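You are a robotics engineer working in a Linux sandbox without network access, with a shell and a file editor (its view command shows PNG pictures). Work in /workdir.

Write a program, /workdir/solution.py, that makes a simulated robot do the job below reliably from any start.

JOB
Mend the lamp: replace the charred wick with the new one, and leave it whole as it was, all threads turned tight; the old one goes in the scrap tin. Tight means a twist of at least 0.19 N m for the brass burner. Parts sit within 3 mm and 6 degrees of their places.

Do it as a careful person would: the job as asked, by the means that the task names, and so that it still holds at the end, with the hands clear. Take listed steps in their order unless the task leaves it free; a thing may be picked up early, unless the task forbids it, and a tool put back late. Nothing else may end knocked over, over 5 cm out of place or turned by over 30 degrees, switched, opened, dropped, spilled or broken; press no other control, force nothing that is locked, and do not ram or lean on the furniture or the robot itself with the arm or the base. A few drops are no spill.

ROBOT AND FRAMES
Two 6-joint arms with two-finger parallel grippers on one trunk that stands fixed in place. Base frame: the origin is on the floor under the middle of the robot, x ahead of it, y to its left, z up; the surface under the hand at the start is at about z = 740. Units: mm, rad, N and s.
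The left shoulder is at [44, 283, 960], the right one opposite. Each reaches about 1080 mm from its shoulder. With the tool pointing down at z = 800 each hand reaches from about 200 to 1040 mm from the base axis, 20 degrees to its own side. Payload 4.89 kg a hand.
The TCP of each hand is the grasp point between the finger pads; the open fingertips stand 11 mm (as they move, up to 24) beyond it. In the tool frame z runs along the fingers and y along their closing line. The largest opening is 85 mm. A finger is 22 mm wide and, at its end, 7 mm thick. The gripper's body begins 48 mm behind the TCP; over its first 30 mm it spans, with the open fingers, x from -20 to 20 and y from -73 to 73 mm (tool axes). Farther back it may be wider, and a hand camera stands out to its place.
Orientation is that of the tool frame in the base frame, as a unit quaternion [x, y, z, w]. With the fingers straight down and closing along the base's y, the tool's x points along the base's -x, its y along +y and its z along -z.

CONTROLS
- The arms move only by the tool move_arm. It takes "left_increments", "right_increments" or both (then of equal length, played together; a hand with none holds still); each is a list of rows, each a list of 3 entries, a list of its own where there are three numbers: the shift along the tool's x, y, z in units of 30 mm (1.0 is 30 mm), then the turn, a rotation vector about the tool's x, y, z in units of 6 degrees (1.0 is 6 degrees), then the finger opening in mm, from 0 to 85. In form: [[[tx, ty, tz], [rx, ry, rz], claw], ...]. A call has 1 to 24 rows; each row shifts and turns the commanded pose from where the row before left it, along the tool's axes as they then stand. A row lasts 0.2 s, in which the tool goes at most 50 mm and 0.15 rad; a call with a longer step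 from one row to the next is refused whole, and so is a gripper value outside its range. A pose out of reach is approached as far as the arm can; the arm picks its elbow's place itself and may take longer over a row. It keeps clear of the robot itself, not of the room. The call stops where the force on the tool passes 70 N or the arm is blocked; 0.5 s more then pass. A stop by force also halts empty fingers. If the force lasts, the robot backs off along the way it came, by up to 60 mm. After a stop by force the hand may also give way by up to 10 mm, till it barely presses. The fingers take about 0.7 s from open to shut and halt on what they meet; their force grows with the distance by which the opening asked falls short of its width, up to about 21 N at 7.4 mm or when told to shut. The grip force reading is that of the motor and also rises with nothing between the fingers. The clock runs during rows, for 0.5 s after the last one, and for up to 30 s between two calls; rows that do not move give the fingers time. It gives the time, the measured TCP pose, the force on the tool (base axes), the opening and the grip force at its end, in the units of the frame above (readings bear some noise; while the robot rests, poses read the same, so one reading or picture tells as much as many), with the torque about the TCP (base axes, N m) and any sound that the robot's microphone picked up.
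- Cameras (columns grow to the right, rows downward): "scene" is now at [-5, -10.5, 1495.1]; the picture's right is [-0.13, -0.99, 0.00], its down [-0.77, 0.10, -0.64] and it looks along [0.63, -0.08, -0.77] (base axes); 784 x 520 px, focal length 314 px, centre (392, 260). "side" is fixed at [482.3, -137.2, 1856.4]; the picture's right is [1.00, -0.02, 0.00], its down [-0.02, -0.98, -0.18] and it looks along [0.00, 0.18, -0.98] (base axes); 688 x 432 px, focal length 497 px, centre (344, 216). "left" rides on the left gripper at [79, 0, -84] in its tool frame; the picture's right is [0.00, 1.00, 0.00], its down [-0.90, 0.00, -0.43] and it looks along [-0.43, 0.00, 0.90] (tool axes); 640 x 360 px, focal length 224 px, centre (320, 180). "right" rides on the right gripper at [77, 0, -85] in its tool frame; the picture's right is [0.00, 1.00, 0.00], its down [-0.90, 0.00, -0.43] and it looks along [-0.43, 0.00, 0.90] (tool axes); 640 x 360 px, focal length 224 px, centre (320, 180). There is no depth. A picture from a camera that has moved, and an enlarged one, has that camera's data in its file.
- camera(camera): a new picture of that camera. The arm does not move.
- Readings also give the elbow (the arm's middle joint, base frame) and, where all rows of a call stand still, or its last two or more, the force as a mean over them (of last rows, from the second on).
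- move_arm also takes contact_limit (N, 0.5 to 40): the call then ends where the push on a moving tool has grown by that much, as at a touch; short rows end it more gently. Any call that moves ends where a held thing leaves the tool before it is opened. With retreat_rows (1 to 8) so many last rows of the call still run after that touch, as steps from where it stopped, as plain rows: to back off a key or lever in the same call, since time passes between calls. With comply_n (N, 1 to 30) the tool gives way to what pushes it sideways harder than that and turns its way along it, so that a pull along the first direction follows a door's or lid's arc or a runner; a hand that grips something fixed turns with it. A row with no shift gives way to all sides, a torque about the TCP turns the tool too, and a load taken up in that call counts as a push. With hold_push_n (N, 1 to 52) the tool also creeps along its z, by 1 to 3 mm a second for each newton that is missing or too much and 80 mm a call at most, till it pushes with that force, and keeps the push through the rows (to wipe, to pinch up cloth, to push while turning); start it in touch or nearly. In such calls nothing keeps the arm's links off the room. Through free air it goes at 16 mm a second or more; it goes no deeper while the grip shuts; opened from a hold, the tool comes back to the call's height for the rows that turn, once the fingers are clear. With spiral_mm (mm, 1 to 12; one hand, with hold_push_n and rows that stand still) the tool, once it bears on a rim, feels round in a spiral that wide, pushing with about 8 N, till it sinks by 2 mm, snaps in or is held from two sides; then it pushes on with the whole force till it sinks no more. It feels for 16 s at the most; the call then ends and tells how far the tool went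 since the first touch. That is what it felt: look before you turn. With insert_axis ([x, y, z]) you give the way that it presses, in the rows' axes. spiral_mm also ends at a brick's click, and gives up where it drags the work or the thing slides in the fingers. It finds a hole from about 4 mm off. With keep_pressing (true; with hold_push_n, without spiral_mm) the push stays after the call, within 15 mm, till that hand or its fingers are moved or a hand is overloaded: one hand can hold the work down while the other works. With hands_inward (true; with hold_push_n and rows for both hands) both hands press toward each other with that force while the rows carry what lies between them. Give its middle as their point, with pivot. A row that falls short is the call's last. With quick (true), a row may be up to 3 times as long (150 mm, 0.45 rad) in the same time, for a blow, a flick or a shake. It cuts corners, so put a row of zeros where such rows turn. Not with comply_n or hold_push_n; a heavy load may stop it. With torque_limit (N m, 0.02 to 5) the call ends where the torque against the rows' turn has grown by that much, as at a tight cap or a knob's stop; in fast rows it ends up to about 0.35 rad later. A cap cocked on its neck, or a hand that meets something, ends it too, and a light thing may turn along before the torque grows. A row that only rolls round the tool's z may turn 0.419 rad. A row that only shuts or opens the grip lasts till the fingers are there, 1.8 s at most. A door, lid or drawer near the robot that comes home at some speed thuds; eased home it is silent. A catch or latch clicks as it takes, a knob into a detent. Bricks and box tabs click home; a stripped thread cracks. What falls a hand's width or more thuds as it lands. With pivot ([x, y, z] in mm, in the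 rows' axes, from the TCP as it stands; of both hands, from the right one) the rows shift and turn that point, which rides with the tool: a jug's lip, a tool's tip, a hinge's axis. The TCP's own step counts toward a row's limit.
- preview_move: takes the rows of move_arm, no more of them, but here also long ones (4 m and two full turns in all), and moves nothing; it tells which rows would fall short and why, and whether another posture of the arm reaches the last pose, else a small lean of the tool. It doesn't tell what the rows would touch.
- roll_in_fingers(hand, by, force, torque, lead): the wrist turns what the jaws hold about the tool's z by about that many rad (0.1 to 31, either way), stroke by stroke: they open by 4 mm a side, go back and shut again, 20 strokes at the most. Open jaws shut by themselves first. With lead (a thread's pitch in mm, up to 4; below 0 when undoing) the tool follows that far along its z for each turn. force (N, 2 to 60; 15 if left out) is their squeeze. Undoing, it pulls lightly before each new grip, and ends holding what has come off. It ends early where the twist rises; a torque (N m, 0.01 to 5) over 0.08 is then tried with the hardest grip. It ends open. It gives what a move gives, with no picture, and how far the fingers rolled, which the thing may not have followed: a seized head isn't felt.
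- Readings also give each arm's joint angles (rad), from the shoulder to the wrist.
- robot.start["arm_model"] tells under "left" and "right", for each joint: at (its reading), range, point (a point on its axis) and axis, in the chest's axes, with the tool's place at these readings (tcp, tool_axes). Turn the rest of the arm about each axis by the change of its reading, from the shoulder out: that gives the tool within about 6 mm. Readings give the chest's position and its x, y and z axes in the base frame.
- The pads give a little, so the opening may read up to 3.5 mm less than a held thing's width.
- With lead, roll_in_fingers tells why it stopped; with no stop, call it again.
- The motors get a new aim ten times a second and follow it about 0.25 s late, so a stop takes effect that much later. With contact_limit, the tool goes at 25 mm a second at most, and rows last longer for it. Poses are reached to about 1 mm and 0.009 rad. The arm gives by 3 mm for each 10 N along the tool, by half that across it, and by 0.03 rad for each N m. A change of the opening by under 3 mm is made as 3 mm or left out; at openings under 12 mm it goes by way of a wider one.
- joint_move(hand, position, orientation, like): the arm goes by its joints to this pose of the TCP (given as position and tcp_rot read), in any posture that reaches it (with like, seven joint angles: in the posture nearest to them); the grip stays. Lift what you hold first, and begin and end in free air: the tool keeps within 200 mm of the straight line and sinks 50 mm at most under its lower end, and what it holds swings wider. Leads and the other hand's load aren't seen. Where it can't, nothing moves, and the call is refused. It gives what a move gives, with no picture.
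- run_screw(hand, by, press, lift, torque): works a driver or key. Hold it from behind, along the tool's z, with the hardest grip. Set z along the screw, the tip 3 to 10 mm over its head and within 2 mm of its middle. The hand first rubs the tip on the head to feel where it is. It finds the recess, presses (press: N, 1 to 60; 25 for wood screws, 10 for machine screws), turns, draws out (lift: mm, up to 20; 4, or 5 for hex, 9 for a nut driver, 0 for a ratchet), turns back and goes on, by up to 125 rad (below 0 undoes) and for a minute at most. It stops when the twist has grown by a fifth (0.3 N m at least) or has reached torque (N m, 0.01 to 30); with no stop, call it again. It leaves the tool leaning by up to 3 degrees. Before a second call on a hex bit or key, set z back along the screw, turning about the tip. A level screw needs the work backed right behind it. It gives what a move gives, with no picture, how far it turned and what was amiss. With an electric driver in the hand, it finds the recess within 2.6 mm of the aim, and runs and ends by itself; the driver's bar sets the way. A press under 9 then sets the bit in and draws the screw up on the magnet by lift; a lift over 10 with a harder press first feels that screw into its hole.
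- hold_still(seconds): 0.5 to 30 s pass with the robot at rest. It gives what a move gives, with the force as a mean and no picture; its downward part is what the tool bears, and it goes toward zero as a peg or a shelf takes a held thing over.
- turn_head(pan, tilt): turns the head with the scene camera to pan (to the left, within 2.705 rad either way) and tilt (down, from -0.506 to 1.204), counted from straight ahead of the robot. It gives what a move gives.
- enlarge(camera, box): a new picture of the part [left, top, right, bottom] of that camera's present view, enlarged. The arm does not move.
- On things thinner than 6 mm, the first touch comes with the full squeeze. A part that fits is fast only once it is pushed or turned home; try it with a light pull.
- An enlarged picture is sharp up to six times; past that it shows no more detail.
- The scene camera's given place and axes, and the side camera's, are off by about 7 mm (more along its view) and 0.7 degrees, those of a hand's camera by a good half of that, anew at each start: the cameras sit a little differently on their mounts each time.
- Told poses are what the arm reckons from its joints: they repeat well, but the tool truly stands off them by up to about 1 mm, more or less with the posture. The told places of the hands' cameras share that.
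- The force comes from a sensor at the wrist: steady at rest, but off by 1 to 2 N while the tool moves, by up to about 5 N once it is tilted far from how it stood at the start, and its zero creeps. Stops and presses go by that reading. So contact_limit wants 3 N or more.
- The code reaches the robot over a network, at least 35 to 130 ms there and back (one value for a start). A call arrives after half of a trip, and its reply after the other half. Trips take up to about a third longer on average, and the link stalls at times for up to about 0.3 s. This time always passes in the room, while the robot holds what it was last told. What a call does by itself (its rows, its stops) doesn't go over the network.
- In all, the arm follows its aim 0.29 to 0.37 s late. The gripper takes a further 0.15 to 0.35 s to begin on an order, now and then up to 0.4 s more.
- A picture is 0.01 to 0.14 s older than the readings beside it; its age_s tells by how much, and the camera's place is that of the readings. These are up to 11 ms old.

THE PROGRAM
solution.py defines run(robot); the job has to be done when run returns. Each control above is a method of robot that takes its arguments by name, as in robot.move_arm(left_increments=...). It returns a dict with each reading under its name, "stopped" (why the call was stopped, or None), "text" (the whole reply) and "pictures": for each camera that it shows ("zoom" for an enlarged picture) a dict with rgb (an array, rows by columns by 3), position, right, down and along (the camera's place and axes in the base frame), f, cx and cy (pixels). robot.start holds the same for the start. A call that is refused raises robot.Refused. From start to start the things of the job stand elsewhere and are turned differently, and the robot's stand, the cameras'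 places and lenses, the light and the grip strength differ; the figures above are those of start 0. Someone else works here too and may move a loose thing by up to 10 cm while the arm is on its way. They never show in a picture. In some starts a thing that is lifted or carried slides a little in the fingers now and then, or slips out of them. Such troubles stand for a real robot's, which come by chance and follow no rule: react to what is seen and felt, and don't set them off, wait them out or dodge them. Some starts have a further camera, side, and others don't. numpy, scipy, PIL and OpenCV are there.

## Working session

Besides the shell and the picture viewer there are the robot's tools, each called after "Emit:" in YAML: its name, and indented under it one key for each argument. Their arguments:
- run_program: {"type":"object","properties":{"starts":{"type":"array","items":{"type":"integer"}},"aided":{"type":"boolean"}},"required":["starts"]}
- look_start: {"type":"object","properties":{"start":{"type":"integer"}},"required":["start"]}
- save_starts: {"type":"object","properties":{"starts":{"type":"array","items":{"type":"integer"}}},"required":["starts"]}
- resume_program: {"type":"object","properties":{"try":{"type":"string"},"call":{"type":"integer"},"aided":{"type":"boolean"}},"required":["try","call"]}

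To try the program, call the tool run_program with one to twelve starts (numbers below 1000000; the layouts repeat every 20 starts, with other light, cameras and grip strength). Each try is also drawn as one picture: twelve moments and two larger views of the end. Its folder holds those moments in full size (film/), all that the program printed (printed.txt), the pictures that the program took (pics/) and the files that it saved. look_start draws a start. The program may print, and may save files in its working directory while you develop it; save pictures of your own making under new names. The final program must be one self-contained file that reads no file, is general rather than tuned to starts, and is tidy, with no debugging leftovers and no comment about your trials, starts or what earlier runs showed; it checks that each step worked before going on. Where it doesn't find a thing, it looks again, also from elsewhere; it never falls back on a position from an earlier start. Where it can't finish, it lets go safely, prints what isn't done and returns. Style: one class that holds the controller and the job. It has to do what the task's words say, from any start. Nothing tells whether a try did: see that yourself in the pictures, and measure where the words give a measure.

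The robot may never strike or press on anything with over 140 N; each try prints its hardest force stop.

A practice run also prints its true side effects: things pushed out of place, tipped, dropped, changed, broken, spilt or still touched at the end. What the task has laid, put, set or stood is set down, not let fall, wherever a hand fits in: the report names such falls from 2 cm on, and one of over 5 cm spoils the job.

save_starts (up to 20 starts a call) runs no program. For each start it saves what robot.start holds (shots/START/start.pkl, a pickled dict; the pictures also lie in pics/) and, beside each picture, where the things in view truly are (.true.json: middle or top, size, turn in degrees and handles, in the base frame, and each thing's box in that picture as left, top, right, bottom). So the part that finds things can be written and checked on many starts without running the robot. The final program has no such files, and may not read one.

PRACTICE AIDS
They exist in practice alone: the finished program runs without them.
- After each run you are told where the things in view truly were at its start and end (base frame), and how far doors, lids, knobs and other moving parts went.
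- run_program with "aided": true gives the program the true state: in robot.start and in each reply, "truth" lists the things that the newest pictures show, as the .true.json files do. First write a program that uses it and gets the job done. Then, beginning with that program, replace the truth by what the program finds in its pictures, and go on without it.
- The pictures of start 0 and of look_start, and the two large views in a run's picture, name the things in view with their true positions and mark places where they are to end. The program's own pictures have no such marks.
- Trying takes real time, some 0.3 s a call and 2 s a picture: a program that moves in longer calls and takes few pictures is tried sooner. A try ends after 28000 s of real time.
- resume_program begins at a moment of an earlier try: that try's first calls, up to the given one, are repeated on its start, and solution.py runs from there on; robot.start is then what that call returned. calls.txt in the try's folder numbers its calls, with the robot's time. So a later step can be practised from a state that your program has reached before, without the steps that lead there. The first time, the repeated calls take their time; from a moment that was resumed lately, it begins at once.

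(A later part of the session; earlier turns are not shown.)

```bash
cd /workdir/tmp; wc -l head.py body.py debug.py; cat build.sh; cat head.py
```

```text
  560 head.py
  848 body.py
  127 debug.py
 1535 total
#!/bin/bash
cd /workdir/tmp
if [ "$1" = final ]; then cat head.py body.py > ../solution.py; else cat head.py body.py debug.py | sed "s/^_INJECT = 0.0/_INJECT = ${1:-0.0}/; s/^_NEAR = 0/_NEAR = ${7:-0}/; s/^_ON, _LO, _HI, _EACH, _TIP = .*/_ON, _LO, _HI, _EACH, _TIP = '${2:-}', ${3:-20}, ${4:-420}, ${5:-2}, ${6:-0}/" > ../solution.py; fi
python -m py_compile ../solution.py && rm -rf ../__pycache__ && wc -l ../solution.py
"""Mend an oil lamp: take it apart, change its wick and put it together again.

Lengths are in mm and angles in rad, in the robot's base frame unless said otherwise.
The lamp's parts are solids of revolution; they are found by fitting their outlines
to the edges in the pictures of the hand cameras.
"""
from contextlib import suppress
from types import SimpleNamespace as Record

import cv2
import numpy as np
from scipy.ndimage import gaussian_filter1d
from scipy.optimize import least_squares
from scipy.spatial.transform import Rotation

UP = np.array([0.0, 0.0, 1.0])
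HANDS = {"left": 1.0, "right": -1.0}
TABLE = 740.0            # height of the table top
BACKDROP = 270.0         # height of the leaflets that stand along its back
CLUTTER = 80.0           # height allowed for anything else on it
LEAD = 1 / np.pi         # how far the burner's thread takes it for each rad
THREAD_TURN = 4 * np.pi  # from where that thread catches till it is tight
TIGHT = 0.31             # N m, well over what is asked and under what turns the font along
PINCH = 14.0             # how far beyond the TCP the pads bear on a part
FINGERTIP = 25.0         # how far beyond the TCP the fingers reach at most
HOVER = 65.0             # how far above its grip the hand stops to look at a part
FAINTEST = 0.012         # the slope of brightness at which an edge counts half
SEEN = 0.33              # the least quality of a fit that counts as seeing the thing
SURE = 0.42              # the same for a thing that was searched for
PLAIN = 0.6              # the quality at which no better fit is looked for
PATIENCE = 12            # how many setbacks are put right before giving up

# The arm: upper arm and forearm together, stretched and folded, the wrist's offset and link, and the tool.
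ARM_SPAN, ARM_FOLD, WRIST_OFFSET, WRIST_LINK, TOOL_LENGTH = 817.0, 220.0, 127.0, 100.0, 242.0
HANDS_APART = 180.0      # how near the working hand may come to the idle one
YAWS = np.radians(np.arange(-165, 166, 15))
SPINS = np.radians([0, -12, 12, -24, 24])
SLIGHT_LEANS = np.radians([0, 8, 15, 22])

# A map of the table top.
CELL = 4.0
CELLS = np.stack(np.meshgrid(np.arange(200, 1200, CELL), np.arange(-800, 800, CELL), [TABLE],
                             indexing="ij"), -1)[:, :, 0]


# ---------------------------------------------------------------- the things of the job
# A profile lists the corners of a thing's side as (radius, level). Rings are its round edges as
# (radius, level, half the arc that shows, in degrees). A part sits seat above the table when it is
# on the lamp, with so much play; the TCP holds it at the level grip, where it is width wide. It
# can be held at up to steepest degrees to its axis, and may come to rest at the given tilts;
# the last of these is the one at which it is laid down for a new grip.

def shape(height, radius, rings, contour=(), faintest=FAINTEST):
    """The edges that a round thing shows."""
    sides = list(zip(contour[:-1], contour[1:]))
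    return Record(height=height, radius=radius, rings=rings, sides=sides, faintest=faintest)


def solid(name, profile, rings, contour=(), side_rings=None, under_rings=None, faintest=FAINTEST,
          seat=0, tilts=(), **handling):
    """A round thing that shows rings and contour from above, and other rings and its profile from elsewhere."""
    radius, height = np.max(profile, 0)
    above = shape(height, radius, rings, contour, faintest)
    aside = shape(height, radius, side_rings, profile, faintest) if side_rings else above
    below = shape(height, radius, under_rings, contour, faintest) if under_rings else aside
    return Record(name=name, profile=np.array(profile), height=height, radius=radius, above=above, aside=aside,
                  below=below, seat=seat, tilts=np.radians(tilts), base=None, axis=UP, dropped=False, **handling)


def whole_lamp():
    return shape(221, 64, [(28, 203, 180), (17.8, 221, 120), (64.2, 104, 90), (56, 2, 60)],
                 [(60, 104), (60, 123), (54, 151), (39, 171), (27.5, 180)])


def font():
    return solid("font", [(56, 0), (56, 60), (23, 87), (7, 115)], [(6.8, 115, 180), (19.1, 87, 110), (23, 76, 80)])


def wick(name, width, charred):
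    profile = [(12.6, 0), (12.3, 30)]
    return solid(name, profile, [(12.25, 30, 180), (9.5, 30, 180), (12.6, 10, 70), (12.6, 0, 70)], profile,
                 [(12.25, 30, 85), (12.6, 10, 80), (12.6, 0, 85)],
                 [(12.6, 0, 180), (9.6, 0, 180), (12.6, 10, 70), (12.25, 30, 70)],
                 seat=87, play=1.0, grip=37, width=width, opening=48, steepest=135, tilts=[180, 90], charred=charred)


def burner():
    return solid("burner", [(23, 0), (64.2, 14), (64.2, 26), (14.6, 49)],
                 [(9.0, 49, 180), (50.8, 17, 180), (14.6, 47, 180), (62, 26, 180), (64.4, 26, 180)],
                 under_rings=[(63.5, 14, 180), (50.4, 14, 180), (14.2, 7, 180), (21, 0, 180), (24.9, 0, 180)],
                 seat=78, play=1.5, grip=38.4, width=54.2, opening=68, steepest=45, tilts=[18, 35, 55, 157, 180])


def chimney():
    return solid("chimney", [(22.2, 0), (22.3, 23), (29.6, 42.5), (29.2, 56.5), (18.2, 83), (17.7, 130)],
                 [(17.8, 130, 180), (15.75, 130, 180), (29.8, 45, 80), (22.5, 0, 45)], [(17.7, 88), (17.7, 128)],
                 [(17.8, 130, 180), (22.2, 0, 180)], faintest=FAINTEST / 4,
                 seat=91, play=1.5, grip=114, width=34.1, opening=60, steepest=120, tilts=[30, 55, 80, 98.7])


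def shade():
    return solid("shade", [(58.5, 0), (60.5, 25), (54.5, 53), (39, 73), (27.4, 82), (27.6, 105)],
                 [(28.03, 105, 180), (24.88, 105, 180), (60.5, 25, 75)], [(60.5, 25), (54.5, 53), (39, 73), (27.5, 82)],
                 [(28, 105, 70), (60.1, 20.5, 60), (59.7, 15, 60), (58.5, 0, 70)],
                 seat=98, play=2.0, grip=103, width=53.6, opening=80, steepest=90, tilts=[25, 55, 102, 117])


def scrap_tin():
    return solid("tin", [(82, 0), (82, 22)], [(82, 22, 180)], half=np.array([64.0, 49.0]), floor=4.0, yaw=0.0)


# ---------------------------------------------------------------- geometry

def length(v):
    return np.linalg.norm(v, axis=-1)


def unit(v):
    return v / np.maximum(length(v), 1e-9)[..., None]


def turn_by(vector):
    return Rotation.from_rotvec(vector).as_matrix()


def turn_of(matrix):
    return Rotation.from_matrix(matrix).as_rotvec()


def other_hand(hand):
    return next(other for other in HANDS if other != hand)


def at_height(point, z):
    return np.array([point[0], point[1], z], float)


def tool_down(yaw, lean=0.0):
    """The tool pointing down, with its camera behind it and its tip leaning toward yaw."""
    return turn_by(yaw * UP) @ np.diag([-1.0, 1.0, -1.0]) @ turn_by([0, -lean, 0])


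def yaw_of(rotation):
    return np.arctan2(-rotation[0, 1], rotation[1, 1])


def tilted(axis):
    """The shortest turn from the vertical to axis."""
    side = np.cross(UP, axis) + [1e-7, 0, 0]
    return turn_by(unit(side) * np.arctan2(length(side), axis[2]))


def grip_pose(part, base, axis, yaw, lean):
    """The tool's pose for holding a part; yaw and lean count as if the part stood upright."""
    rotation = tilted(axis) @ tool_down(yaw, lean)
    along, across = (FINGERTIP - PINCH) * np.array([np.cos(lean), abs(np.sin(lean))])
    pinch = base + (part.grip - FINGERTIP + along + across) * axis
    if abs(lean) > 0.5:
        # The fingers' corners must not stand out beyond the side on which the part may lie.
        inward = unit(rotation[:, 2] - np.cos(lean) * -axis)
        pinch = pinch - max(0.0, abs(along) + across + 2 - part.width / 2) * inward
    return pinch - PINCH * rotation[:, 2], rotation


def slack(part):
    """How far a held part can slide before it leaves the fingers."""
    return part.height - part.grip + FINGERTIP


def resting(part, places, tilt, heading):
    """Bases and axes of a part that rests on the given places with its top tilted toward heading."""
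    axes = np.sin(tilt) * np.stack([np.cos(heading), np.sin(heading), 0 * heading], -1) + np.cos(tilt) * UP
    lift = (part.profile @ [np.sin(tilt), -np.cos(tilt)]).max()
    return places - part.height / 2 * axes * [1, 1, 0] + lift * UP, axes


def middle(thing):
    return thing.base + thing.height / 2 * thing.axis


def columns(thing):
    """Upright columns that together take in a thing, or the walls of the tin: x, y, radius, top."""
    if thing.name == "tin":
        corners = thing.half * [(1, 1), (-1, 1), (-1, -1), (1, -1), (1, 1)]
        rim = np.linspace(corners[:-1], corners[1:], 16).reshape(-1, 2) @ turn_by(thing.yaw * UP)[:2, :2].T
        return np.c_[thing.base[:2] + rim, np.tile([2, TABLE + thing.height], (len(rim), 1))]
    radii, levels = np.linspace(thing.profile[:-1], thing.profile[1:], 4).reshape(-1, 2).T
    centres = thing.base + levels[:, None] * thing.axis
    return np.c_[centres[:, :2], radii, centres[:, 2] + radii * length(thing.axis[:2])]


def lowest_point(thing, base, axis):
    return base[2] + (thing.profile @ [-length(axis[:2]), axis[2]]).min()


def hand_body(opening):
    """The hand as spheres in the tool frame: x, y, z, radius."""
    pad = opening / 2
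    tip = np.sqrt(57.5 ** 2 - (pad - 5.5) ** 2) - 33
    finger = np.array([(1, -7), (2, -20), (6, -33), (16, -42), (25, -51)]) + [pad, tip]
    finger = np.vstack([finger, np.linspace(finger[-1], (62, -80), 4)[1:]])
    fingers = [(x, side * y, z, 7) for x in (-6, 6) for side in (-1, 1) for y, z in finger]
    housing = [(0, 22, -70, 22), (0, -22, -70, 22), (0, 0, -100, 43), (0, 0, -150, 45), (0, 0, -TOOL_LENGTH, 60)]
    camera_and_box = [(80, 0, -102, 30), (-40, 12, -95, 19), (-40, -12, -95, 19)]
    return np.array(fingers + housing + camera_and_box)


OPEN_HAND = hand_body(85)


def waypoints(start, goal, step, turn):
    """Poses from start to goal; the yaw never passes the wrist's end stop."""
    yaws = yaw_of(start[1]), yaw_of(goal[1])
    first, last = (turn_by(-yaw * UP) @ pose[1] for yaw, pose in zip(yaws, (start, goal)))
    shift, spin, tilt = goal[0] - start[0], yaws[1] - yaws[0], turn_of(first.T @ last)
    count = int(np.ceil(max(length(shift) / step, (abs(spin) + length(tilt)) / turn, 1)))

    def shares(size, least):
        # The arm ignores very small steps, so a small change is made in fewer rows.
        steps = np.clip(size // least, 1, count)
        return np.ceil(np.arange(count + 1) * steps / count) / steps

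    return [(start[0] + a * shift, turn_by((yaws[0] + b * spin) * UP) @ first @ turn_by(c * tilt))
            for a, b, c in zip(shares(length(shift), 0.15), shares(abs(spin), 0.01), shares(length(tilt), 0.01))]


def grid(centre, half, step):
    ticks = np.arange(-int(half / step), int(half / step) + 1) * step
    return centre + np.stack(np.meshgrid(ticks, ticks, [0.0]), -1).reshape(-1, 3)


def peaks(places, values, apart, count):
    """The indices of the best places, no two of them closer than apart."""
    values = np.array(values, float)
    for _ in range(count):
        if len(values) and np.isfinite(values.max()):
            best = values.argmax()
            values[length(places - places[best]) < apart] = -np.inf
            yield best


# ---------------------------------------------------------------- pictures

def make_view(picture, mount):
    axes = np.column_stack([picture[key] for key in ("right", "down", "along")])
    view = Record(image=np.sqrt(picture["rgb"].astype(np.float32) / 255), fields={}, hidden=None,
                  f=picture["f"], centre=np.array([picture["cx"], picture["cy"]]) - 0.5,
                  told=(np.array(picture["position"], float), turn_by(turn_of(axes))))
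    return remount(view, mount)


def remount(view, mount):
    """Correct the told pose of the camera by mount: a shift and a turn in its own axes."""
    position, axes = view.told
    view.position, view.axes = position + axes @ mount[:3], axes @ turn_by(mount[3:])
    return view


def project(view, points):
    local = (points - view.position) @ view.axes
    return view.centre + view.f * local[..., :2] / np.maximum(local[..., 2:], 1.0)


def in_frame(view, pixels, margin=2.0):
    size = np.array(view.image.shape[1::-1])
    return ((pixels > margin) & (pixels < size - 1 - margin)).all(-1)


def sample(image, pixels, border=cv2.BORDER_REPLICATE):
    flat = pixels.reshape(-1, 2).astype(np.float32)
    block = np.resize(flat, (-(-len(flat) // 1024), 1024, 2))
    values = cv2.remap(image, block, None, cv2.INTER_LINEAR, borderMode=border)
    return values.reshape(-1, image.shape[2])[:len(flat)].reshape(*pixels.shape[:-1], -1)


def slopes(image):
    return [cv2.Sobel(image, cv2.CV_32F, *order) / 8 for order in ((1, 0), (0, 1))]


def edge_field(view, blur, faintest):
    """The direction of the edges as a doubled angle, spread over blur pixels."""
    level = round(2 * np.log2(max(blur, 0.5)))
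    if (level, faintest) not in view.fields:
        blur = 2 ** (level / 2)
        fine = float(np.clip(blur / 2, 0.7, 2.0))
        gx, gy = slopes(fine * cv2.GaussianBlur(view.image, (0, 0), fine))
        xx, yy, xy = (gx * gx).sum(-1), (gy * gy).sum(-1), (gx * gy).sum(-1)
        field = np.dstack([xx - yy, 2 * xy]) / (xx + yy + faintest ** 2)[..., None]
        if view.hidden is not None:
            field[view.hidden] = 0
        view.fields[level, faintest] = cv2.GaussianBlur(field, (0, 0), blur)
    return view.fields[level, faintest]


def hide(view, things, ground):
    """Leave out of account the edges of these things, and all that is not seen against the ground's points."""
    mask = np.ones(view.image.shape[:2], np.uint8)
    pixels = project(view, ground)
    cv2.fillConvexPoly(mask, cv2.convexHull(pixels[in_frame(view, pixels, -50)].astype(np.int32)), 0)
    for thing in things:
        rings = shape(thing.height, thing.radius, [(radius + 3, level, 180) for radius, level in thing.profile])
        pixels = project(view, outline(rings, thing.base[None], thing.axis[None], view.position, 24)[0][0])
        cv2.fillConvexPoly(mask, cv2.convexHull(np.clip(pixels, -1e4, 1e4).astype(np.int32)), 1)
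    view.hidden, view.fields = mask > 0, {}


def outline(form, bases, axes, eye, count):
    """Points on the edges of a shape, their tangents and whether they show, for many poses."""
    height = ((eye - bases) * axes).sum(-1)[:, None]
    aside = eye - bases - height * axes
    distance = length(aside)[:, None] + 1e-6
    ones = np.ones((len(bases), 1))
    pieces = []
    for radius, level, arc in form.rings:
        n = max(4, int(count * arc / 180))
        angle = ones * np.radians(arc) * ((np.arange(n) + 0.5) * 2 / n - 1)
        pieces.append((np.tile([radius, level, 0, 0, 1], (n, 1)), angle, np.isfinite(angle)))
    for (r0, z0), (r1, z1) in form.sides:
        n = max(2, int(count * np.hypot(r1 - r0, z1 - z0) / (4 * form.radius)))
        rows = [r0, z0, r1 - r0, z1 - z0, 0] + np.outer((np.arange(n) + 0.5) / n, [r1 - r0, z1 - z0, 0, 0, 0])
        cosine = (rows[:, 0] - (rows[:, 1] - height) * (r1 - r0) / (z1 - z0)) / distance
        for sign in (1, -1):
            pieces.append((rows, sign * np.arccos(np.clip(cosine, -1, 1)), np.abs(cosine) < 0.95))
    rows, angles, shown = zip(*pieces)
    radius, level, out, up, around = np.vstack(rows).T[..., None]
    angle = np.hstack(angles)[..., None]
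    toward = unit(aside + [1e-6, 0, 0])[:, None]
    across = np.cross(axes[:, None], toward)
    outward = np.cos(angle) * toward + np.sin(angle) * across
    sideways = np.cos(angle) * across - np.sin(angle) * toward
    points = bases[:, None] + radius * outward + level * axes[:, None]
    return points, unit(out * outward + up * axes[:, None] + around * sideways), np.hstack(shown)


def agreement(view, points, tangents, shown, tolerance, faintest=FAINTEST):
    """How well edges run along the given points, from -1 to 1, for many poses."""
    pixels = project(view, points)
    u, v = np.moveaxis(unit(project(view, points + 0.1 * tangents) - pixels), -1, 0)
    blur = tolerance * view.f / np.median(length(points[:, 0] - view.position))
    field = sample(edge_field(view, blur, faintest), pixels, cv2.BORDER_CONSTANT)
    match = field[..., 0] * (v * v - u * u) - field[..., 1] * 2 * u * v
    return (match * shown).sum(-1) / np.maximum(shown.sum(-1), 1)


def score(form, view, bases, axes, tolerance, count=24):
    axes = np.broadcast_to(axes, bases.shape)
    batches = [slice(k, k + 3000) for k in range(0, len(bases), 3000)]
    edges = (outline(form, bases[batch], axes[batch], view.position, count) for batch in batches)
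    return np.concatenate([agreement(view, *batch, tolerance, form.faintest) for batch in edges])


def match_edges(form, view, base, axis, reach):
    """For each point of the outline the nearest clear edge: its pixel, its normal, if there is one."""
    points, tangents, shown = (x[0] for x in outline(form, base[None], axis[None], view.position, 72))
    pixels = project(view, points)
    along = unit(project(view, points + 0.1 * tangents) - pixels)
    normal = along[:, ::-1] * [1, -1]
    span = max(2.0, reach * view.f / np.median(length(points - view.position)))
    steps = np.arange(-np.ceil(span) - 3, np.ceil(span) + 3.1, 0.5)
    lines = pixels[:, None] + steps[:, None] * normal[:, None]
    strip = np.mean([sample(view.image, lines + k * along[:, None]) for k in range(-2, 3)], 0)
    slope = 2 * length(gaussian_filter1d(strip, 2.0, axis=1, order=1, mode="nearest"))
    inner = slope[:, 1:-1]
    merit = ((inner >= slope[:, :-2]) & (inner > slope[:, 2:]) & (np.abs(steps[1:-1]) <= span)) \
        * np.minimum(inner, 0.05) * np.exp(-(steps[1:-1] / span) ** 2)
    best = merit.argmax(1) + 1
    before, top, after = (slope[np.arange(len(best)), best + k] for k in (-1, 0, 1))
    shift = steps[best] + 0.25 * (before - after) / np.minimum(before - 2 * top + after, -1e-9)
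    found = shown & (merit.max(1) > 0) & (top > 0.6 * form.faintest) & in_frame(view, pixels, span)
    return pixels + np.where(found, shift, 0)[:, None] * normal, normal, found


def misfit(form, view, base, axis, edges):
    """How far the matched edges lie off the outline, in mm."""
    points = outline(form, base[None], axis[None], view.position, 72)[0][0]
    pixels, normal, found = edges
    return (((project(view, points) - pixels) * normal).sum(-1) * length(points - view.position) / view.f)[found]


def posed(form, base, axis, changes):
    """Poses after changes: three shifts, and two tilts about the shape's top."""
    side = unit(np.cross(axis, [1.0, 0, 0] if abs(axis[0]) < 0.9 else [0, 1.0, 0]))
    axes = unit(axis + changes[:, 3:4] * np.cross(side, axis) + changes[:, 4:5] * side)
    return base + changes[:, :3] + form.height * (axis - axes), axes


def fit(form, view, base, axis, aside, rise=0.0, tilt=0.0):
    """The pose within the given bounds that suits the picture best, and how well it does."""
    spread = np.array([aside, aside, rise, tilt, tilt], float)
    lever = np.array([1, 1, 1] + [max(form.height, form.radius) / 2] * 2)
    random = np.random.default_rng(0)
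    step = 0.3
    while (count := np.prod(np.maximum(spread * lever / step, 1))) > 4000:
        step *= 1.2
    changes = np.vstack([np.zeros(5), random.uniform(-1, 1, (int(count) + 200, 5)) * spread])
    while True:
        best = changes[np.argsort(-score(form, view, *posed(form, base, axis, changes), step))[:24]]
        if step <= 0.3:
            break
        jitter = random.normal(size=(24, 24, 5)) * np.minimum(0.7 * step / lever, spread / 2)
        jitter[:, 0] = 0
        changes = np.clip((best[:, None] + jitter).reshape(-1, 5), -spread, spread)
        step *= 0.75

    def pose(share):
        return [x[0] for x in posed(form, base, axis, share[None] * spread)]

    share = best[0] / np.maximum(spread, 1e-9)
    for reach in (0.8, 0.6):
        edges = match_edges(form, view, *pose(share), reach)
        share = least_squares(lambda s: np.r_[misfit(form, view, *pose(s), edges) / 0.15, s],
                              share, loss="soft_l1", max_nfev=12).x
    base, axis = pose(share)
    return Record(base=base, axis=axis, quality=score(form, view, base[None], axis, 0.3, 72)[0])


def best_first(fits):
    return sorted(fits, key=lambda found: -found.quality)


def aspect(thing, view, base, axis):
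    """The edges that a thing at this pose shows in a view."""
    facing = unit(view.position - base - thing.height / 2 * axis) @ axis
    return thing.above if facing > 0.6 else thing.below if facing < -0.6 else thing.aside


def guesses(thing, view, places, tilt):
    """The few poses with this tilt, resting on one of the places, that suit a view best."""
    step = min(np.sqrt(thing.height) * (0.7 if tilt else 0.4), 0.15 * np.sqrt(len(places)))
    headings = max(1.0, np.pi * thing.height * np.sin(tilt) / step)
    random = np.random.default_rng(0)
    count = int(len(places) * (CELL / step) ** 2 * headings) + 1
    spots = random.choice(places, count) + random.uniform(-0.5, 0.5, (count, 3)) * [CELL, CELL, 0]
    bases, axes = resting(thing, spots, tilt, random.uniform(-np.pi, np.pi, count))
    edges = thing.above if tilt < 0.9 else thing.aside if tilt < 2.3 else thing.below
    values = score(edges, view, bases, axes, step, 12)
    for k in peaks(bases, values, 4 * step, 3):
        spot, heading, spread = spots[k], np.arctan2(axes[k, 1], axes[k, 0]), step
        while spread > min(1.0, step / 3):
            tries = spot + random.normal(size=(300, 3)) * [spread, spread, 0]
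            turns = heading + random.normal(size=300) * 2 * spread / thing.height
            spread *= 0.6
            merits = score(edges, view, *resting(thing, tries, tilt, turns), spread)
            spot, heading = tries[merits.argmax()], turns[merits.argmax()]
        base, axis = resting(thing, spot, tilt, heading)
        yield Record(base=base, axis=axis, quality=merits.max())


def likeliest(thing, view, options):
    """The guesses for several pairs of places and tilt, the best first."""
    return best_first(pose for option in options for pose in guesses(thing, view, *option))


def warmth(colours):
    return np.log((colours[..., 0] + 0.02) / (colours[..., 2] + 0.02))


def brass_specks(view, places, size):
    """How much warmer in colour a thing of this size at each place is than nearly all that is round it."""
    centres = places + size * UP
    image = cv2.GaussianBlur(view.image, (0, 0), 0.3 * size * view.f / (view.position[2] - TABLE))
    around = [warmth(sample(image, project(view, centres + turn_by(angle * UP) @ [2 * size, 0, 0])))
              for angle in np.arange(0, 2 * np.pi, 0.4)]
    pixels = project(view, centres)
    shown = in_frame(view, pixels, 8) & (sample(np.float32(view.hidden)[..., None], pixels)[..., 0] == 0)
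    return shown * (warmth(sample(image, pixels)) - np.percentile(around, 85, axis=0))


def judge_wick(wick, view, found):
    """Turn the fit of a wick so that the brass band is at its base; doubt it if the colours are not this wick's."""
    toward = unit(view.position - found.base - wick.height / 2 * found.axis)
    facing, side = toward @ found.axis, unit(np.cross(toward, found.axis))
    table = np.median(view.image, (0, 1))

    def colour(radius, arc, *levels):
        angles = np.linspace(-arc, arc, 9)[:, None, None]
        ring = radius * (np.cos(angles) * np.cross(found.axis, side) + np.sin(angles) * side)
        return np.median(sample(view.image, project(view, found.base + ring + np.outer(levels, found.axis))), (0, 1))

    if abs(facing) > 0.92:
        end = colour(wick.radius - 1.6, 2.8, wick.height * (facing > 0))
        brass = warmth(end) - warmth(table) > 0.18
        reverse = brass == (facing > 0)
        suits = brass or (end.mean() < 0.8 * table.mean()) == wick.charred
    else:
        band, waist, tip = (colour(wick.radius, 0.6, level - 3, level, level + 3) for level in (5, 15, 25))
        reverse = warmth(tip) > warmth(band)
        band, tip = (tip, band) if reverse else (band, tip)
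        sooty = tip.mean() ** 2 < 0.79 * waist.mean() * table.mean()
        suits = warmth(band) - warmth(tip) > 0.1 and sooty == wick.charred
    if reverse:
        found.base, found.axis = found.base + wick.height * found.axis, -found.axis
    found.quality -= 0.05 * reverse + 0.25 * (not suits)


def judge_glass(part, view, found):
    """Trust the fit of a glass part the more, the greener it is than the table beside it."""
    side = unit(np.cross(view.position - found.base, found.axis))
    levels = np.linspace(0.1, 0.9, 11)[:, None] * part.height
    radii = np.interp(levels, part.profile[:, 1], part.profile[:, 0])
    inside, beside = (np.median(sample(view.image, project(view, found.base + levels * found.axis + np.array(
        [out * side, -out * side]))), (0, 1)) for out in (0.6 * radii, radii + 8))
    tint = np.log(inside[1] / inside[0] * beside[0] / beside[1])
    found.quality += np.clip(8 * (tint - 0.018), -0.15, 0.12)


def fit_mount(form, views, base):
    """The error of a camera's mount, and the place of an upright shape that all its views show."""
    fits = [fit(form, view, base, UP, 14, 10) for view in views]
    good = [(view, found.base) for view, found in zip(views, fits) if found.quality > SURE]
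    if len(good) < 4:
        return None
    views, bases = zip(*good)
    state = np.r_[np.zeros(6), base[:2]]
    for reach in (0.8, 0.6):
        edges = [match_edges(form, view, place, UP, reach) for view, place in zip(views, bases)]

        def errors(x):
            place = at_height(x[6:], base[2])
            return np.concatenate([x[:3] / 3, x[3:6] / 0.007] + [
                misfit(form, remount(view, x[:6]), place, UP, e) / 0.15 for view, e in zip(views, edges)])

        state = least_squares(errors, state, loss="soft_l1", x_scale=[1, 1, 1, 0.003, 0.003, 0.003, 1, 1]).x
        typical = 0.15 * np.median(np.abs(errors(state)))
        bases = [at_height(state[6:], base[2])] * len(views)
    return (state[:6], bases[0]) if typical < 0.25 else None


def tin_score(tin, view, places, tolerance):
    """How well the tin's rim matches at each place, and the yaw at which it does so best."""
    run, ends = np.linspace(-0.8, 0.8, 7), np.ones(7)
    rim = np.vstack([np.c_[run, ends], np.c_[run, -ends], np.c_[ends, run], np.c_[-ends, run]]) * tin.half
    along = np.repeat(np.eye(2), 14, 0)
    shown = np.ones((len(places), len(rim)), bool)
    yaws = np.arange(0, np.pi, tolerance / 30)
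    values = np.array([agreement(view, places[:, None] + rim @ turn + tin.height * UP, along @ turn, shown, tolerance)
                       for turn in (turn_by(yaw * UP)[:, :2].T for yaw in yaws)])
    return values.max(0), yaws[values.argmax(0)]


def disc(radius):
    size = 2 * round(radius / CELL) + 1
    return cv2.getStructuringElement(cv2.MORPH_ELLIPSE, (size, size))


def bare_table(view, near):
    """The cells of the map that show the bare top on which near stands."""
    pixels = project(view, CELLS)
    top = sample(cv2.GaussianBlur(view.image, (0, 0), 0.8), pixels)
    light = 2 * np.log(cv2.GaussianBlur(top, (0, 0), 1.0) + 0.05)
    smooth = (np.hypot(*slopes(light.mean(-1))) < 0.04) & in_frame(view, pixels) \
        & (np.hypot(*slopes(light[..., 0] - light[..., 2])) < 0.02)
    count, labels = cv2.connectedComponents(cv2.erode(np.uint8(smooth), disc(8)), connectivity=4)
    distance = length(CELLS[..., :2] - near[:2])
    votes = np.bincount(labels[(distance > 60) & (distance < 100)], minlength=count)
    votes[0] = 0
    keep = (votes > 0.3 * votes.max()) & (np.bincount(labels.ravel()) * CELL ** 2 > 150 ** 2)
    return cv2.dilate(np.uint8(keep[labels]), disc(12)) > 0
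```

```bash
cd /workdir/tmp; sed -n 1,430p body.py
```

```text
# ---------------------------------------------------------------- the controller and the job

class LampMender:
    """Takes the lamp apart, changes the wick and builds the lamp up again, with one hand at a time."""

    def __init__(self, robot):
        self.robot = robot
        self.reading = robot.start
        self.aim = {hand: self.measured(hand) for hand in HANDS}
        self.claw = {hand: 85.0 for hand in HANDS}
        self.mount = {}      # for each hand, the measured error of its camera's mount
        self.hand = None     # the hand at work
        self.moving = None   # the part that it is busy with
        self.load = None     # what it holds, with its pose in the tool frame
        self.font, self.tin = font(), scrap_tin()
        self.old_wick, self.new_wick = self.wicks = wick("charred wick", 23.7, True), wick("new wick", 25.2, False)
        self.burner, self.chimney, self.shade = burner(), chimney(), shade()
        self.stack = [self.old_wick, self.burner, self.chimney, self.shade]    # what is on the lamp
        self.wanted = [self.new_wick, self.burner, self.chimney, self.shade]   # what is to be on it
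        self.things = [self.font, self.tin, self.old_wick] + self.wanted
        self.tight = True        # whether the burner is screwed down
        self.scrapped = False    # whether the charred wick has been put in the tin
        self.bare = self.top = self.littered = np.zeros(CELLS.shape[:2], bool)
        self.wall = self.clutter = None
        self.blocked = []        # grips that the hand has set out for and not got to

    # ------------------------------------------------------------ the job

    def mend(self):
        try:
            self.find_lamp()
            self.survey()
            self.work()
            print("The lamp is mended.")
        except Exception as trouble:
            undone = [f"the {part.name} is not fitted" for part in self.wanted[self.fitted():]] \
                + ["the charred wick is not in the tin"] * (not self.scrapped)
            print(f"Stopped: {trouble}. Not done: {'; '.join(undone)}.")
        self.withdraw()

    def work(self):
        """Move one part after another, each time the one that the state of things calls for."""
        setbacks, troubled = 0, False
        for _ in range(8 + 3 * PATIENCE):
            try:
                if troubled:
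                    self.recover(self.moving)
                    troubled = False
                step = self.next_step()
                if step is None:
                    return
                self.moving = part = step[0]
                fell_on_lamp = part.dropped and part in self.stack
                self.bring(*step)
                if fell_on_lamp:
                    self.check(self.topmost())
            except (RuntimeError, self.robot.Refused) as trouble:
                setbacks, troubled = setbacks + (5 if troubled else 1), True
                if setbacks > PATIENCE:
                    raise
                print(f"Setback: {trouble}.")
        raise RuntimeError("the parts do not stay in their places")

    def fitted(self):
        """How many parts, from the bottom up, are on the lamp as they should be."""
        right = [part is wanted and self.seated(part) and not part.dropped and (self.tight or part is not self.burner)
                 for part, wanted in zip(self.stack, self.wanted)]
        return (right + [False]).index(False)

    def next_step(self):
        """The part to move next and the way to put it down; None when all is done."""
        done = self.fitted()
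        if len(self.stack) > done:
            part = self.stack[-1]
        elif not self.scrapped:
            part = self.old_wick
        elif done < len(self.wanted):
            part = self.wanted[done]
        else:
            return None
        for other in self.wanted:
            if other is not part and other not in self.stack and not self.parked(other):
                return other, self.set_aside
        if part is self.old_wick:
            return part, self.put_in_tin
        due = self.scrapped and part is self.wanted[done] and part not in self.stack
        return part, self.put_on_lamp if due else self.set_aside

    def bring(self, part, put):
        """Hand a part to put; if no grip will do for that, set it down on the way or move what hems it in."""
        neighbours = [other for other in self.wanted if other is not part and other not in self.stack
                      and length(middle(other) - middle(part)) < other.radius + 150]
        neighbours.sort(key=lambda other: length(middle(other) - middle(part)) - other.radius)
        for thing, purpose in [(part, put)] + [(other, self.set_aside) for other in neighbours]:
            for way, goal, leans in self.routes(thing, purpose):
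                grasp = self.plan(thing, goal, leans)
                if grasp:
                    self.moving = thing
                    self.pick(thing, *grasp)
                    return way(goal)
        self.blocked = []
        if part is not self.old_wick or not self.in_tin(part):
            raise RuntimeError(f"no hand can get at the {part.name}")
        self.scrapped = True

    def routes(self, part, put):
        """Where the part might go next, best first: how to put it down, its pose there, the grips allowed."""
        fallen = part.axis[2] < 0.85
        leans = np.radians(np.arange(-part.steepest, part.steepest + 1, 7.5))
        slight = [0.0] if part is self.burner else SLIGHT_LEANS
        if put == self.put_in_tin:
            floor = self.tin.base + self.tin.floor * UP
            yield (put, resting(part, floor, np.pi / 2, self.wall.yaw), leans) if fallen else (put, (floor, UP), slight)
        elif put == self.put_on_lamp and not fallen:
            yield put, (self.seat(part), UP), slight
        crews = [[self.hand], HANDS, [other_hand(self.hand)]] if fallen or put == self.set_aside else [HANDS]
        spots = [spot for hands in crews for spot in self.parking_spots(part, hands)
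                 if not self.standing(part) or length(spot - part.base) > 50]
        for spot in spots:
            yield self.set_aside, (spot, UP), leans if fallen else slight
        for spot in spots if fallen and part is not self.burner else []:
            for side in (1, -1):
                yield self.set_aside, resting(part, spot, part.tilts[-1], self.wall.yaw + side * np.pi / 2), leans

    def recover(self, part):
        """After a setback with this part: free the hand and see where things are."""
        if self.load:
            self.rule_out(self.load_pose()[0])
            with suppress(RuntimeError):
                self.check_others(part)
            if self.unload(part):
                return
        if self.load:
            raise RuntimeError(f"there is no place to set the {part.name} down")
        self.grip(part.opening)
        self.locate(part)
        self.check_others(part)

    def unload(self, part):
        """Set the held part down wherever there is room; tells whether that went well."""
        for spot in self.parking_spots(part, [self.hand]):
            if self.load:
                with suppress(RuntimeError):
                    self.set_aside((spot, UP))
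                    return True
        return False

    def check(self, thing):
        """See that a thing is still where it was, or else find it."""
        aside = 160 * HANDS[self.hand] if self.load else 0
        self.look_at(thing.base, 0, aside, columns(thing)[:, 3].max() - TABLE + 130)
        if not self.sight(thing):
            self.locate(thing)

    def check_others(self, part):
        """Check the things other than this part, since they may have been moved or knocked."""
        for thing in [self.tin] + self.wanted:
            if thing is not part and thing not in self.stack:
                with suppress(RuntimeError):
                    self.check(thing)
        if part not in self.stack:
            self.check(self.topmost())

    def withdraw(self):
        """End with the hand empty and clear of everything."""
        if self.hand is None:
            return
        if self.load:
            self.unload(self.load.part)
        if self.load:
            with suppress(RuntimeError):
                self.move(at_height(self.aim[self.hand][0], TABLE + 20), step=5, rest=0, contact_limit=4)
        if self.claw[self.hand] == 0:
            self.load = None
            self.grip(80)
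        position, rotation = self.aim[self.hand]
        self.move(at_height(position, max(position[2], self.travel_height(None, rotation))), step=20, rest=0)
        rotation = tool_down(np.clip(yaw_of(rotation), -1.5, 1.5))
        self.move(self.within_reach(at_height(position, TABLE + 340), rotation), rotation)

    # ------------------------------------------------------------ where things are

    def seat(self, part):
        return self.font.base + part.seat * UP

    def topmost(self):
        return self.stack[-1] if self.stack else self.font

    def seated(self, thing):
        return thing is self.font or (thing in self.stack and thing.axis is UP and thing.base[2] == TABLE + thing.seat
                                      and length(thing.base - self.seat(thing)) < 3.5)

    def standing(self, thing):
        return thing.axis is UP and thing.base[2] == TABLE

    def parked(self, part):
        return self.standing(part) and length(part.base - self.font.base) > part.radius + self.burner.radius + 12

    def note(self, thing, base, axis=UP):
        """Remember a thing's pose, and whether that is on the lamp."""
        if length(axis - UP) < 0.07:
            for level in (TABLE, TABLE + thing.seat):
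                if abs(base[2] - level) < 2.5:
                    base, axis = at_height(base, level), UP
        if self.seated(thing) and axis is UP and base[2] == thing.base[2]:
            shift = base - thing.base
            for part in [self.font] + self.stack:
                part.base = part.base + shift
        thing.base, thing.axis = base, axis
        if thing is self.font or thing is self.tin:
            return
        on_lamp = base[2] > TABLE + 50 and length((middle(thing) - self.font.base)[:2]) < 70
        if on_lamp != (thing in self.stack):
            self.stack = [part for part in self.stack if part is not thing] + [thing] * bool(on_lamp)

    def in_tin(self, thing):
        offset = (middle(thing) - self.tin.base) @ turn_by(self.tin.yaw * UP)
        return bool((np.abs(offset) < [*self.tin.half - 8, 26]).all())

    # ------------------------------------------------------------ picking and placing

    def pick(self, part, hand, yaw, lean):
        """Take a part and lift it clear, looking again before each move."""
        def look(aside):
            if not self.sight(part, aside):
                raise RuntimeError(f"the {part.name} is not where it was")
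            return grip_pose(part, part.base, part.axis, yaw, lean)

        self.use(hand)
        position, rotation = grip_pose(part, part.base, part.axis, yaw, lean)
        self.blocked.append((position, rotation))
        if not self.travel(position + HOVER * UP, rotation, part.opening):
            raise RuntimeError(f"the hand does not get over the {part.name}")
        planned = position
        position, rotation = look(15)
        if length(position - planned) > 2:
            self.glide(position + HOVER * UP, rotation, contact_limit=8)
        if not self.glide(position, rotation, step=5, contact_limit=5):
            raise RuntimeError(f"the hand does not get to the {part.name}")
        self.blocked.pop()
        planned = position
        position, rotation = look(8)
        if length(position - planned) > 1:
            self.move(position, rotation, step=5, contact_limit=5)
        if abs(self.grip(0) - part.width) > 4:
            raise RuntimeError(f"the {part.name} is not between the fingers")
        look(8)
        if part is self.burner and part in self.stack and part.axis[2] > 0.99:
            self.unscrew()
        position, rotation = self.measured(hand)
        self.load = Record(part=part, lean=lean, base=(part.base - position) @ rotation, axis=part.axis @ rotation)
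        self.stack = [other for other in self.stack if other is not part]
        if not self.move(at_height(position, max(position[2], self.travel_height(part, rotation))), step=12):
            raise RuntimeError(f"the {part.name} does not lift")

    def load_pose(self):
        position, rotation = self.measured(self.hand)
        return position + rotation @ self.load.base, rotation @ self.load.axis

    def check_load(self):
        """See how the part sits in the fingers now; it may have slid down as far as their tips."""
        part, (position, rotation) = self.load.part, self.measured(self.hand)
        base, axis = self.load_pose()
        fits = []
        for slide in np.arange(0, slack(part), 15):
            fits.append(self.examine(part, base - slide * UP, axis, 10, 10, 0.2))
            if fits[-1].quality > PLAIN:
                break
        found = best_first(fits)[0]
        if found.quality > SEEN:
            self.load.base, self.load.axis = (found.base - position) @ rotation, found.axis @ rotation

    def pose_for(self, base, axis, yaw):
        """The tool's pose at which the held part has this pose."""
        rotation = tilted(axis) @ tool_down(yaw, self.load.lean)
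        rotation = turn_by(np.cross(rotation @ self.load.axis, axis)) @ rotation
        return base - rotation @ self.load.base, rotation

    def release_yaw(self, base, axis):
        """The best yaw for setting the held part down at this pose."""
        yaws, costs = self.grip_costs(self.hand, self.load.part, base, axis, self.load.lean)
        costs += np.abs(yaws - yaw_of(self.aim[self.hand][1]))
        if not np.isfinite(costs.min()):
            raise RuntimeError(f"the hand cannot take the {self.load.part.name} there")
        return yaws[costs.argmin()]

    def lower(self, base, axis, overlap=0.0):
        """Lower the held part till it is felt to rest at this pose; overlap is how high it may meet something."""
        part, yaw = self.load.part, self.release_yaw(base, axis)
        entry = base + (overlap + 8) * UP
        if not self.travel(*self.pose_for(entry + (slack(part) - 5) * UP, axis, yaw)):
            raise RuntimeError(f"the {part.name} does not get over its place")
        around = [turn_by((yaw + angle) * UP) @ [part.play, 0, 0] for angle in np.radians([180, 0, 120, 300, 240, 60])]
        for nudge in [np.zeros(3)] * 2 + around:
            self.check_load()
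            self.glide(*self.pose_for(entry + nudge, axis, yaw), step=5, rest=0, contact_limit=8)
            position = self.pose_for(base + nudge, axis, yaw)[0]
            if overlap > 50:
                self.move(position + 14 * UP, step=5, rest=0, contact_limit=4)
            if not self.reading["stopped"]:
                self.move(position - 20 * UP, step=2.5, rest=0, contact_limit=6 if overlap else 4)
            if not self.reading["stopped"]:
                raise RuntimeError(f"there is nothing under the {part.name}")
            if self.measured(self.hand)[0][2] < position[2] + (2 if axis is UP else 4):
                part.base, part.axis = base, axis
                return
            self.move(self.pose_for(entry + nudge, axis, yaw)[0], step=12)
        raise RuntimeError(f"the {part.name} does not go down into its place")

    def let_go(self):
        """Open, draw the fingers up off the part and see how it rests."""
        part, self.load, self.blocked = self.load.part, None, []
        part.dropped = False
        self.grip(part.opening)
        self.move(self.aim[self.hand][0] + HOVER * UP, step=12)
        found = self.examine(part, part.base, part.axis, 6, 6, 0.12)
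        if found.quality < SEEN:
            raise RuntimeError(f"the {part.name} is not where it was put")
        self.note(part, found.base, found.axis)

    def set_aside(self, goal):
        self.lower(*goal)
        self.let_go()

    def put_in_tin(self, goal):
        base, axis = goal
        offset = base - self.tin.base
        self.travel(*self.pose_for(base + 125 * UP, axis, self.release_yaw(base, axis)))
        if not self.sight(self.tin):
            self.locate(self.tin)
        self.lower(self.tin.base + offset, axis, 12)
        self.let_go()
        self.check(self.tin)
        self.scrapped = self.in_tin(self.old_wick)

    def put_on_lamp(self, goal):
        part = self.load.part
        below = self.burner if self.burner in self.stack else self.font
        self.look_past_load(goal[0])
        if not self.sight(below):
            self.locate(below)
            self.look_past_load(self.seat(part))
            if not (self.sight(below) and self.seated(below)):
                raise RuntimeError("the lamp is not to be seen")
        rest = self.seat(part) + (part is self.burner) * LEAD * THREAD_TURN * UP
        highest = max(thing.base[2] + thing.height for thing in [self.font] + self.stack)
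        self.lower(rest, UP, highest - rest[2])
        if part is self.burner:
            self.screw_in()
        else:
            self.let_go()

    def look_past_load(self, goal):
        """Go to where the camera sees the goal beside the held part."""
        part = self.load.part
        position, rotation = self.pose_for(goal, UP, self.release_yaw(goal, UP))
        position = at_height(position, self.travel_height(part, rotation))
        sides = [position + sign * min(160, 3.5 * part.radius - 5) * rotation[:, 1] for sign in (1, -1)]

        def merit(side):
            room = min(self.spare_reach(self.hand, side, rotation), self.wall_gap(side) - part.radius, 30)
            return room - 0.01 * length(side - self.aim[self.hand][0])

        self.travel(self.within_reach(max(sides, key=merit), rotation), rotation)

    # ------------------------------------------------------------ the thread

    def stroke(self):
        """The least and the greatest yaw between which the hand can turn on the burner."""
        yaws, costs = self.grip_costs(self.hand, self.burner, self.seat(self.burner), UP, 0.0)
        free = np.isfinite(costs) & (np.abs(yaws - self.wall.yaw) < 1.6)
        low = high = int(np.where(free, np.abs(yaws - yaw_of(self.aim[self.hand][1])), np.inf).argmin())
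        while free[low - 1]:
            low -= 1
        while free[high + 1]:
            high += 1
        if high - low < 2:
            raise RuntimeError("there is no room to turn the burner")
        return yaws[low], yaws[high]

    def regrip(self, yaw):
        """Take a new hold on the burner at this yaw; gives the torque that reads as none."""
        self.grip(self.burner.opening)
        self.move(*grip_pose(self.burner, self.burner.base, UP, yaw, 0.0), turn=0.4)
        zero = self.sensed("ft_torque")[2]
        if abs(self.grip(0) - self.burner.width) > 4:
            raise RuntimeError("the burner is not between the fingers")
        return zero

    def roll(self, angle, **limits):
        """Turn the held burner, following its thread; gives the angle turned."""
        position, rotation = self.aim[self.hand]
        seat, base = self.seat(self.burner)[2], self.burner.base

        def rise(turned):
            return np.clip(base[2] + LEAD * turned, seat, seat + LEAD * THREAD_TURN) - base[2]

        self.move(position + rise(angle) * UP, turn_by(angle * UP) @ rotation, rest=0, **limits)
        turned = yaw_of(self.aim[self.hand][1]) - yaw_of(rotation)
        self.burner.base = base + rise(turned) * UP
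        return turned

    def unscrew(self):
        """Undo the burner, stroke by stroke, and end holding it once a light pull lifts it."""
        left = THREAD_TURN + 0.4 if self.tight else -0.1
        while left > -2 * THREAD_TURN:
            if left < 0:
                position = self.aim[self.hand][0]
                if self.move(position + 4 * UP, step=1, rest=0, contact_limit=6):
                    self.burner.base = self.burner.base + 4 * UP
                    return
                self.move(position)
            low, high = self.stroke()
            self.regrip(low)
            pace, self.tight = 0.15 if self.tight else 0.3, False
            left -= max(self.roll(high - low, turn=pace), 0.5)
        raise RuntimeError("the burner does not come off")

    def screw_in(self):
        """Run the burner down its thread, then tighten it in small steps by the measured twist."""
        low, high = self.stroke()
        load, self.load = self.load, None
        self.stack.append(self.burner)
        zero = self.sensed("ft_torque")[2]
        turned, snug = 0.0, False
        while turned < 2 * THREAD_TURN:
            if not snug:
                pace = 0.3 if turned + high - low < THREAD_TURN - 0.7 else 0.13
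                turned -= self.roll(low - yaw_of(self.aim[self.hand][1]), turn=pace, torque_limit=0.12)
                snug = bool(self.reading["stopped"])
```

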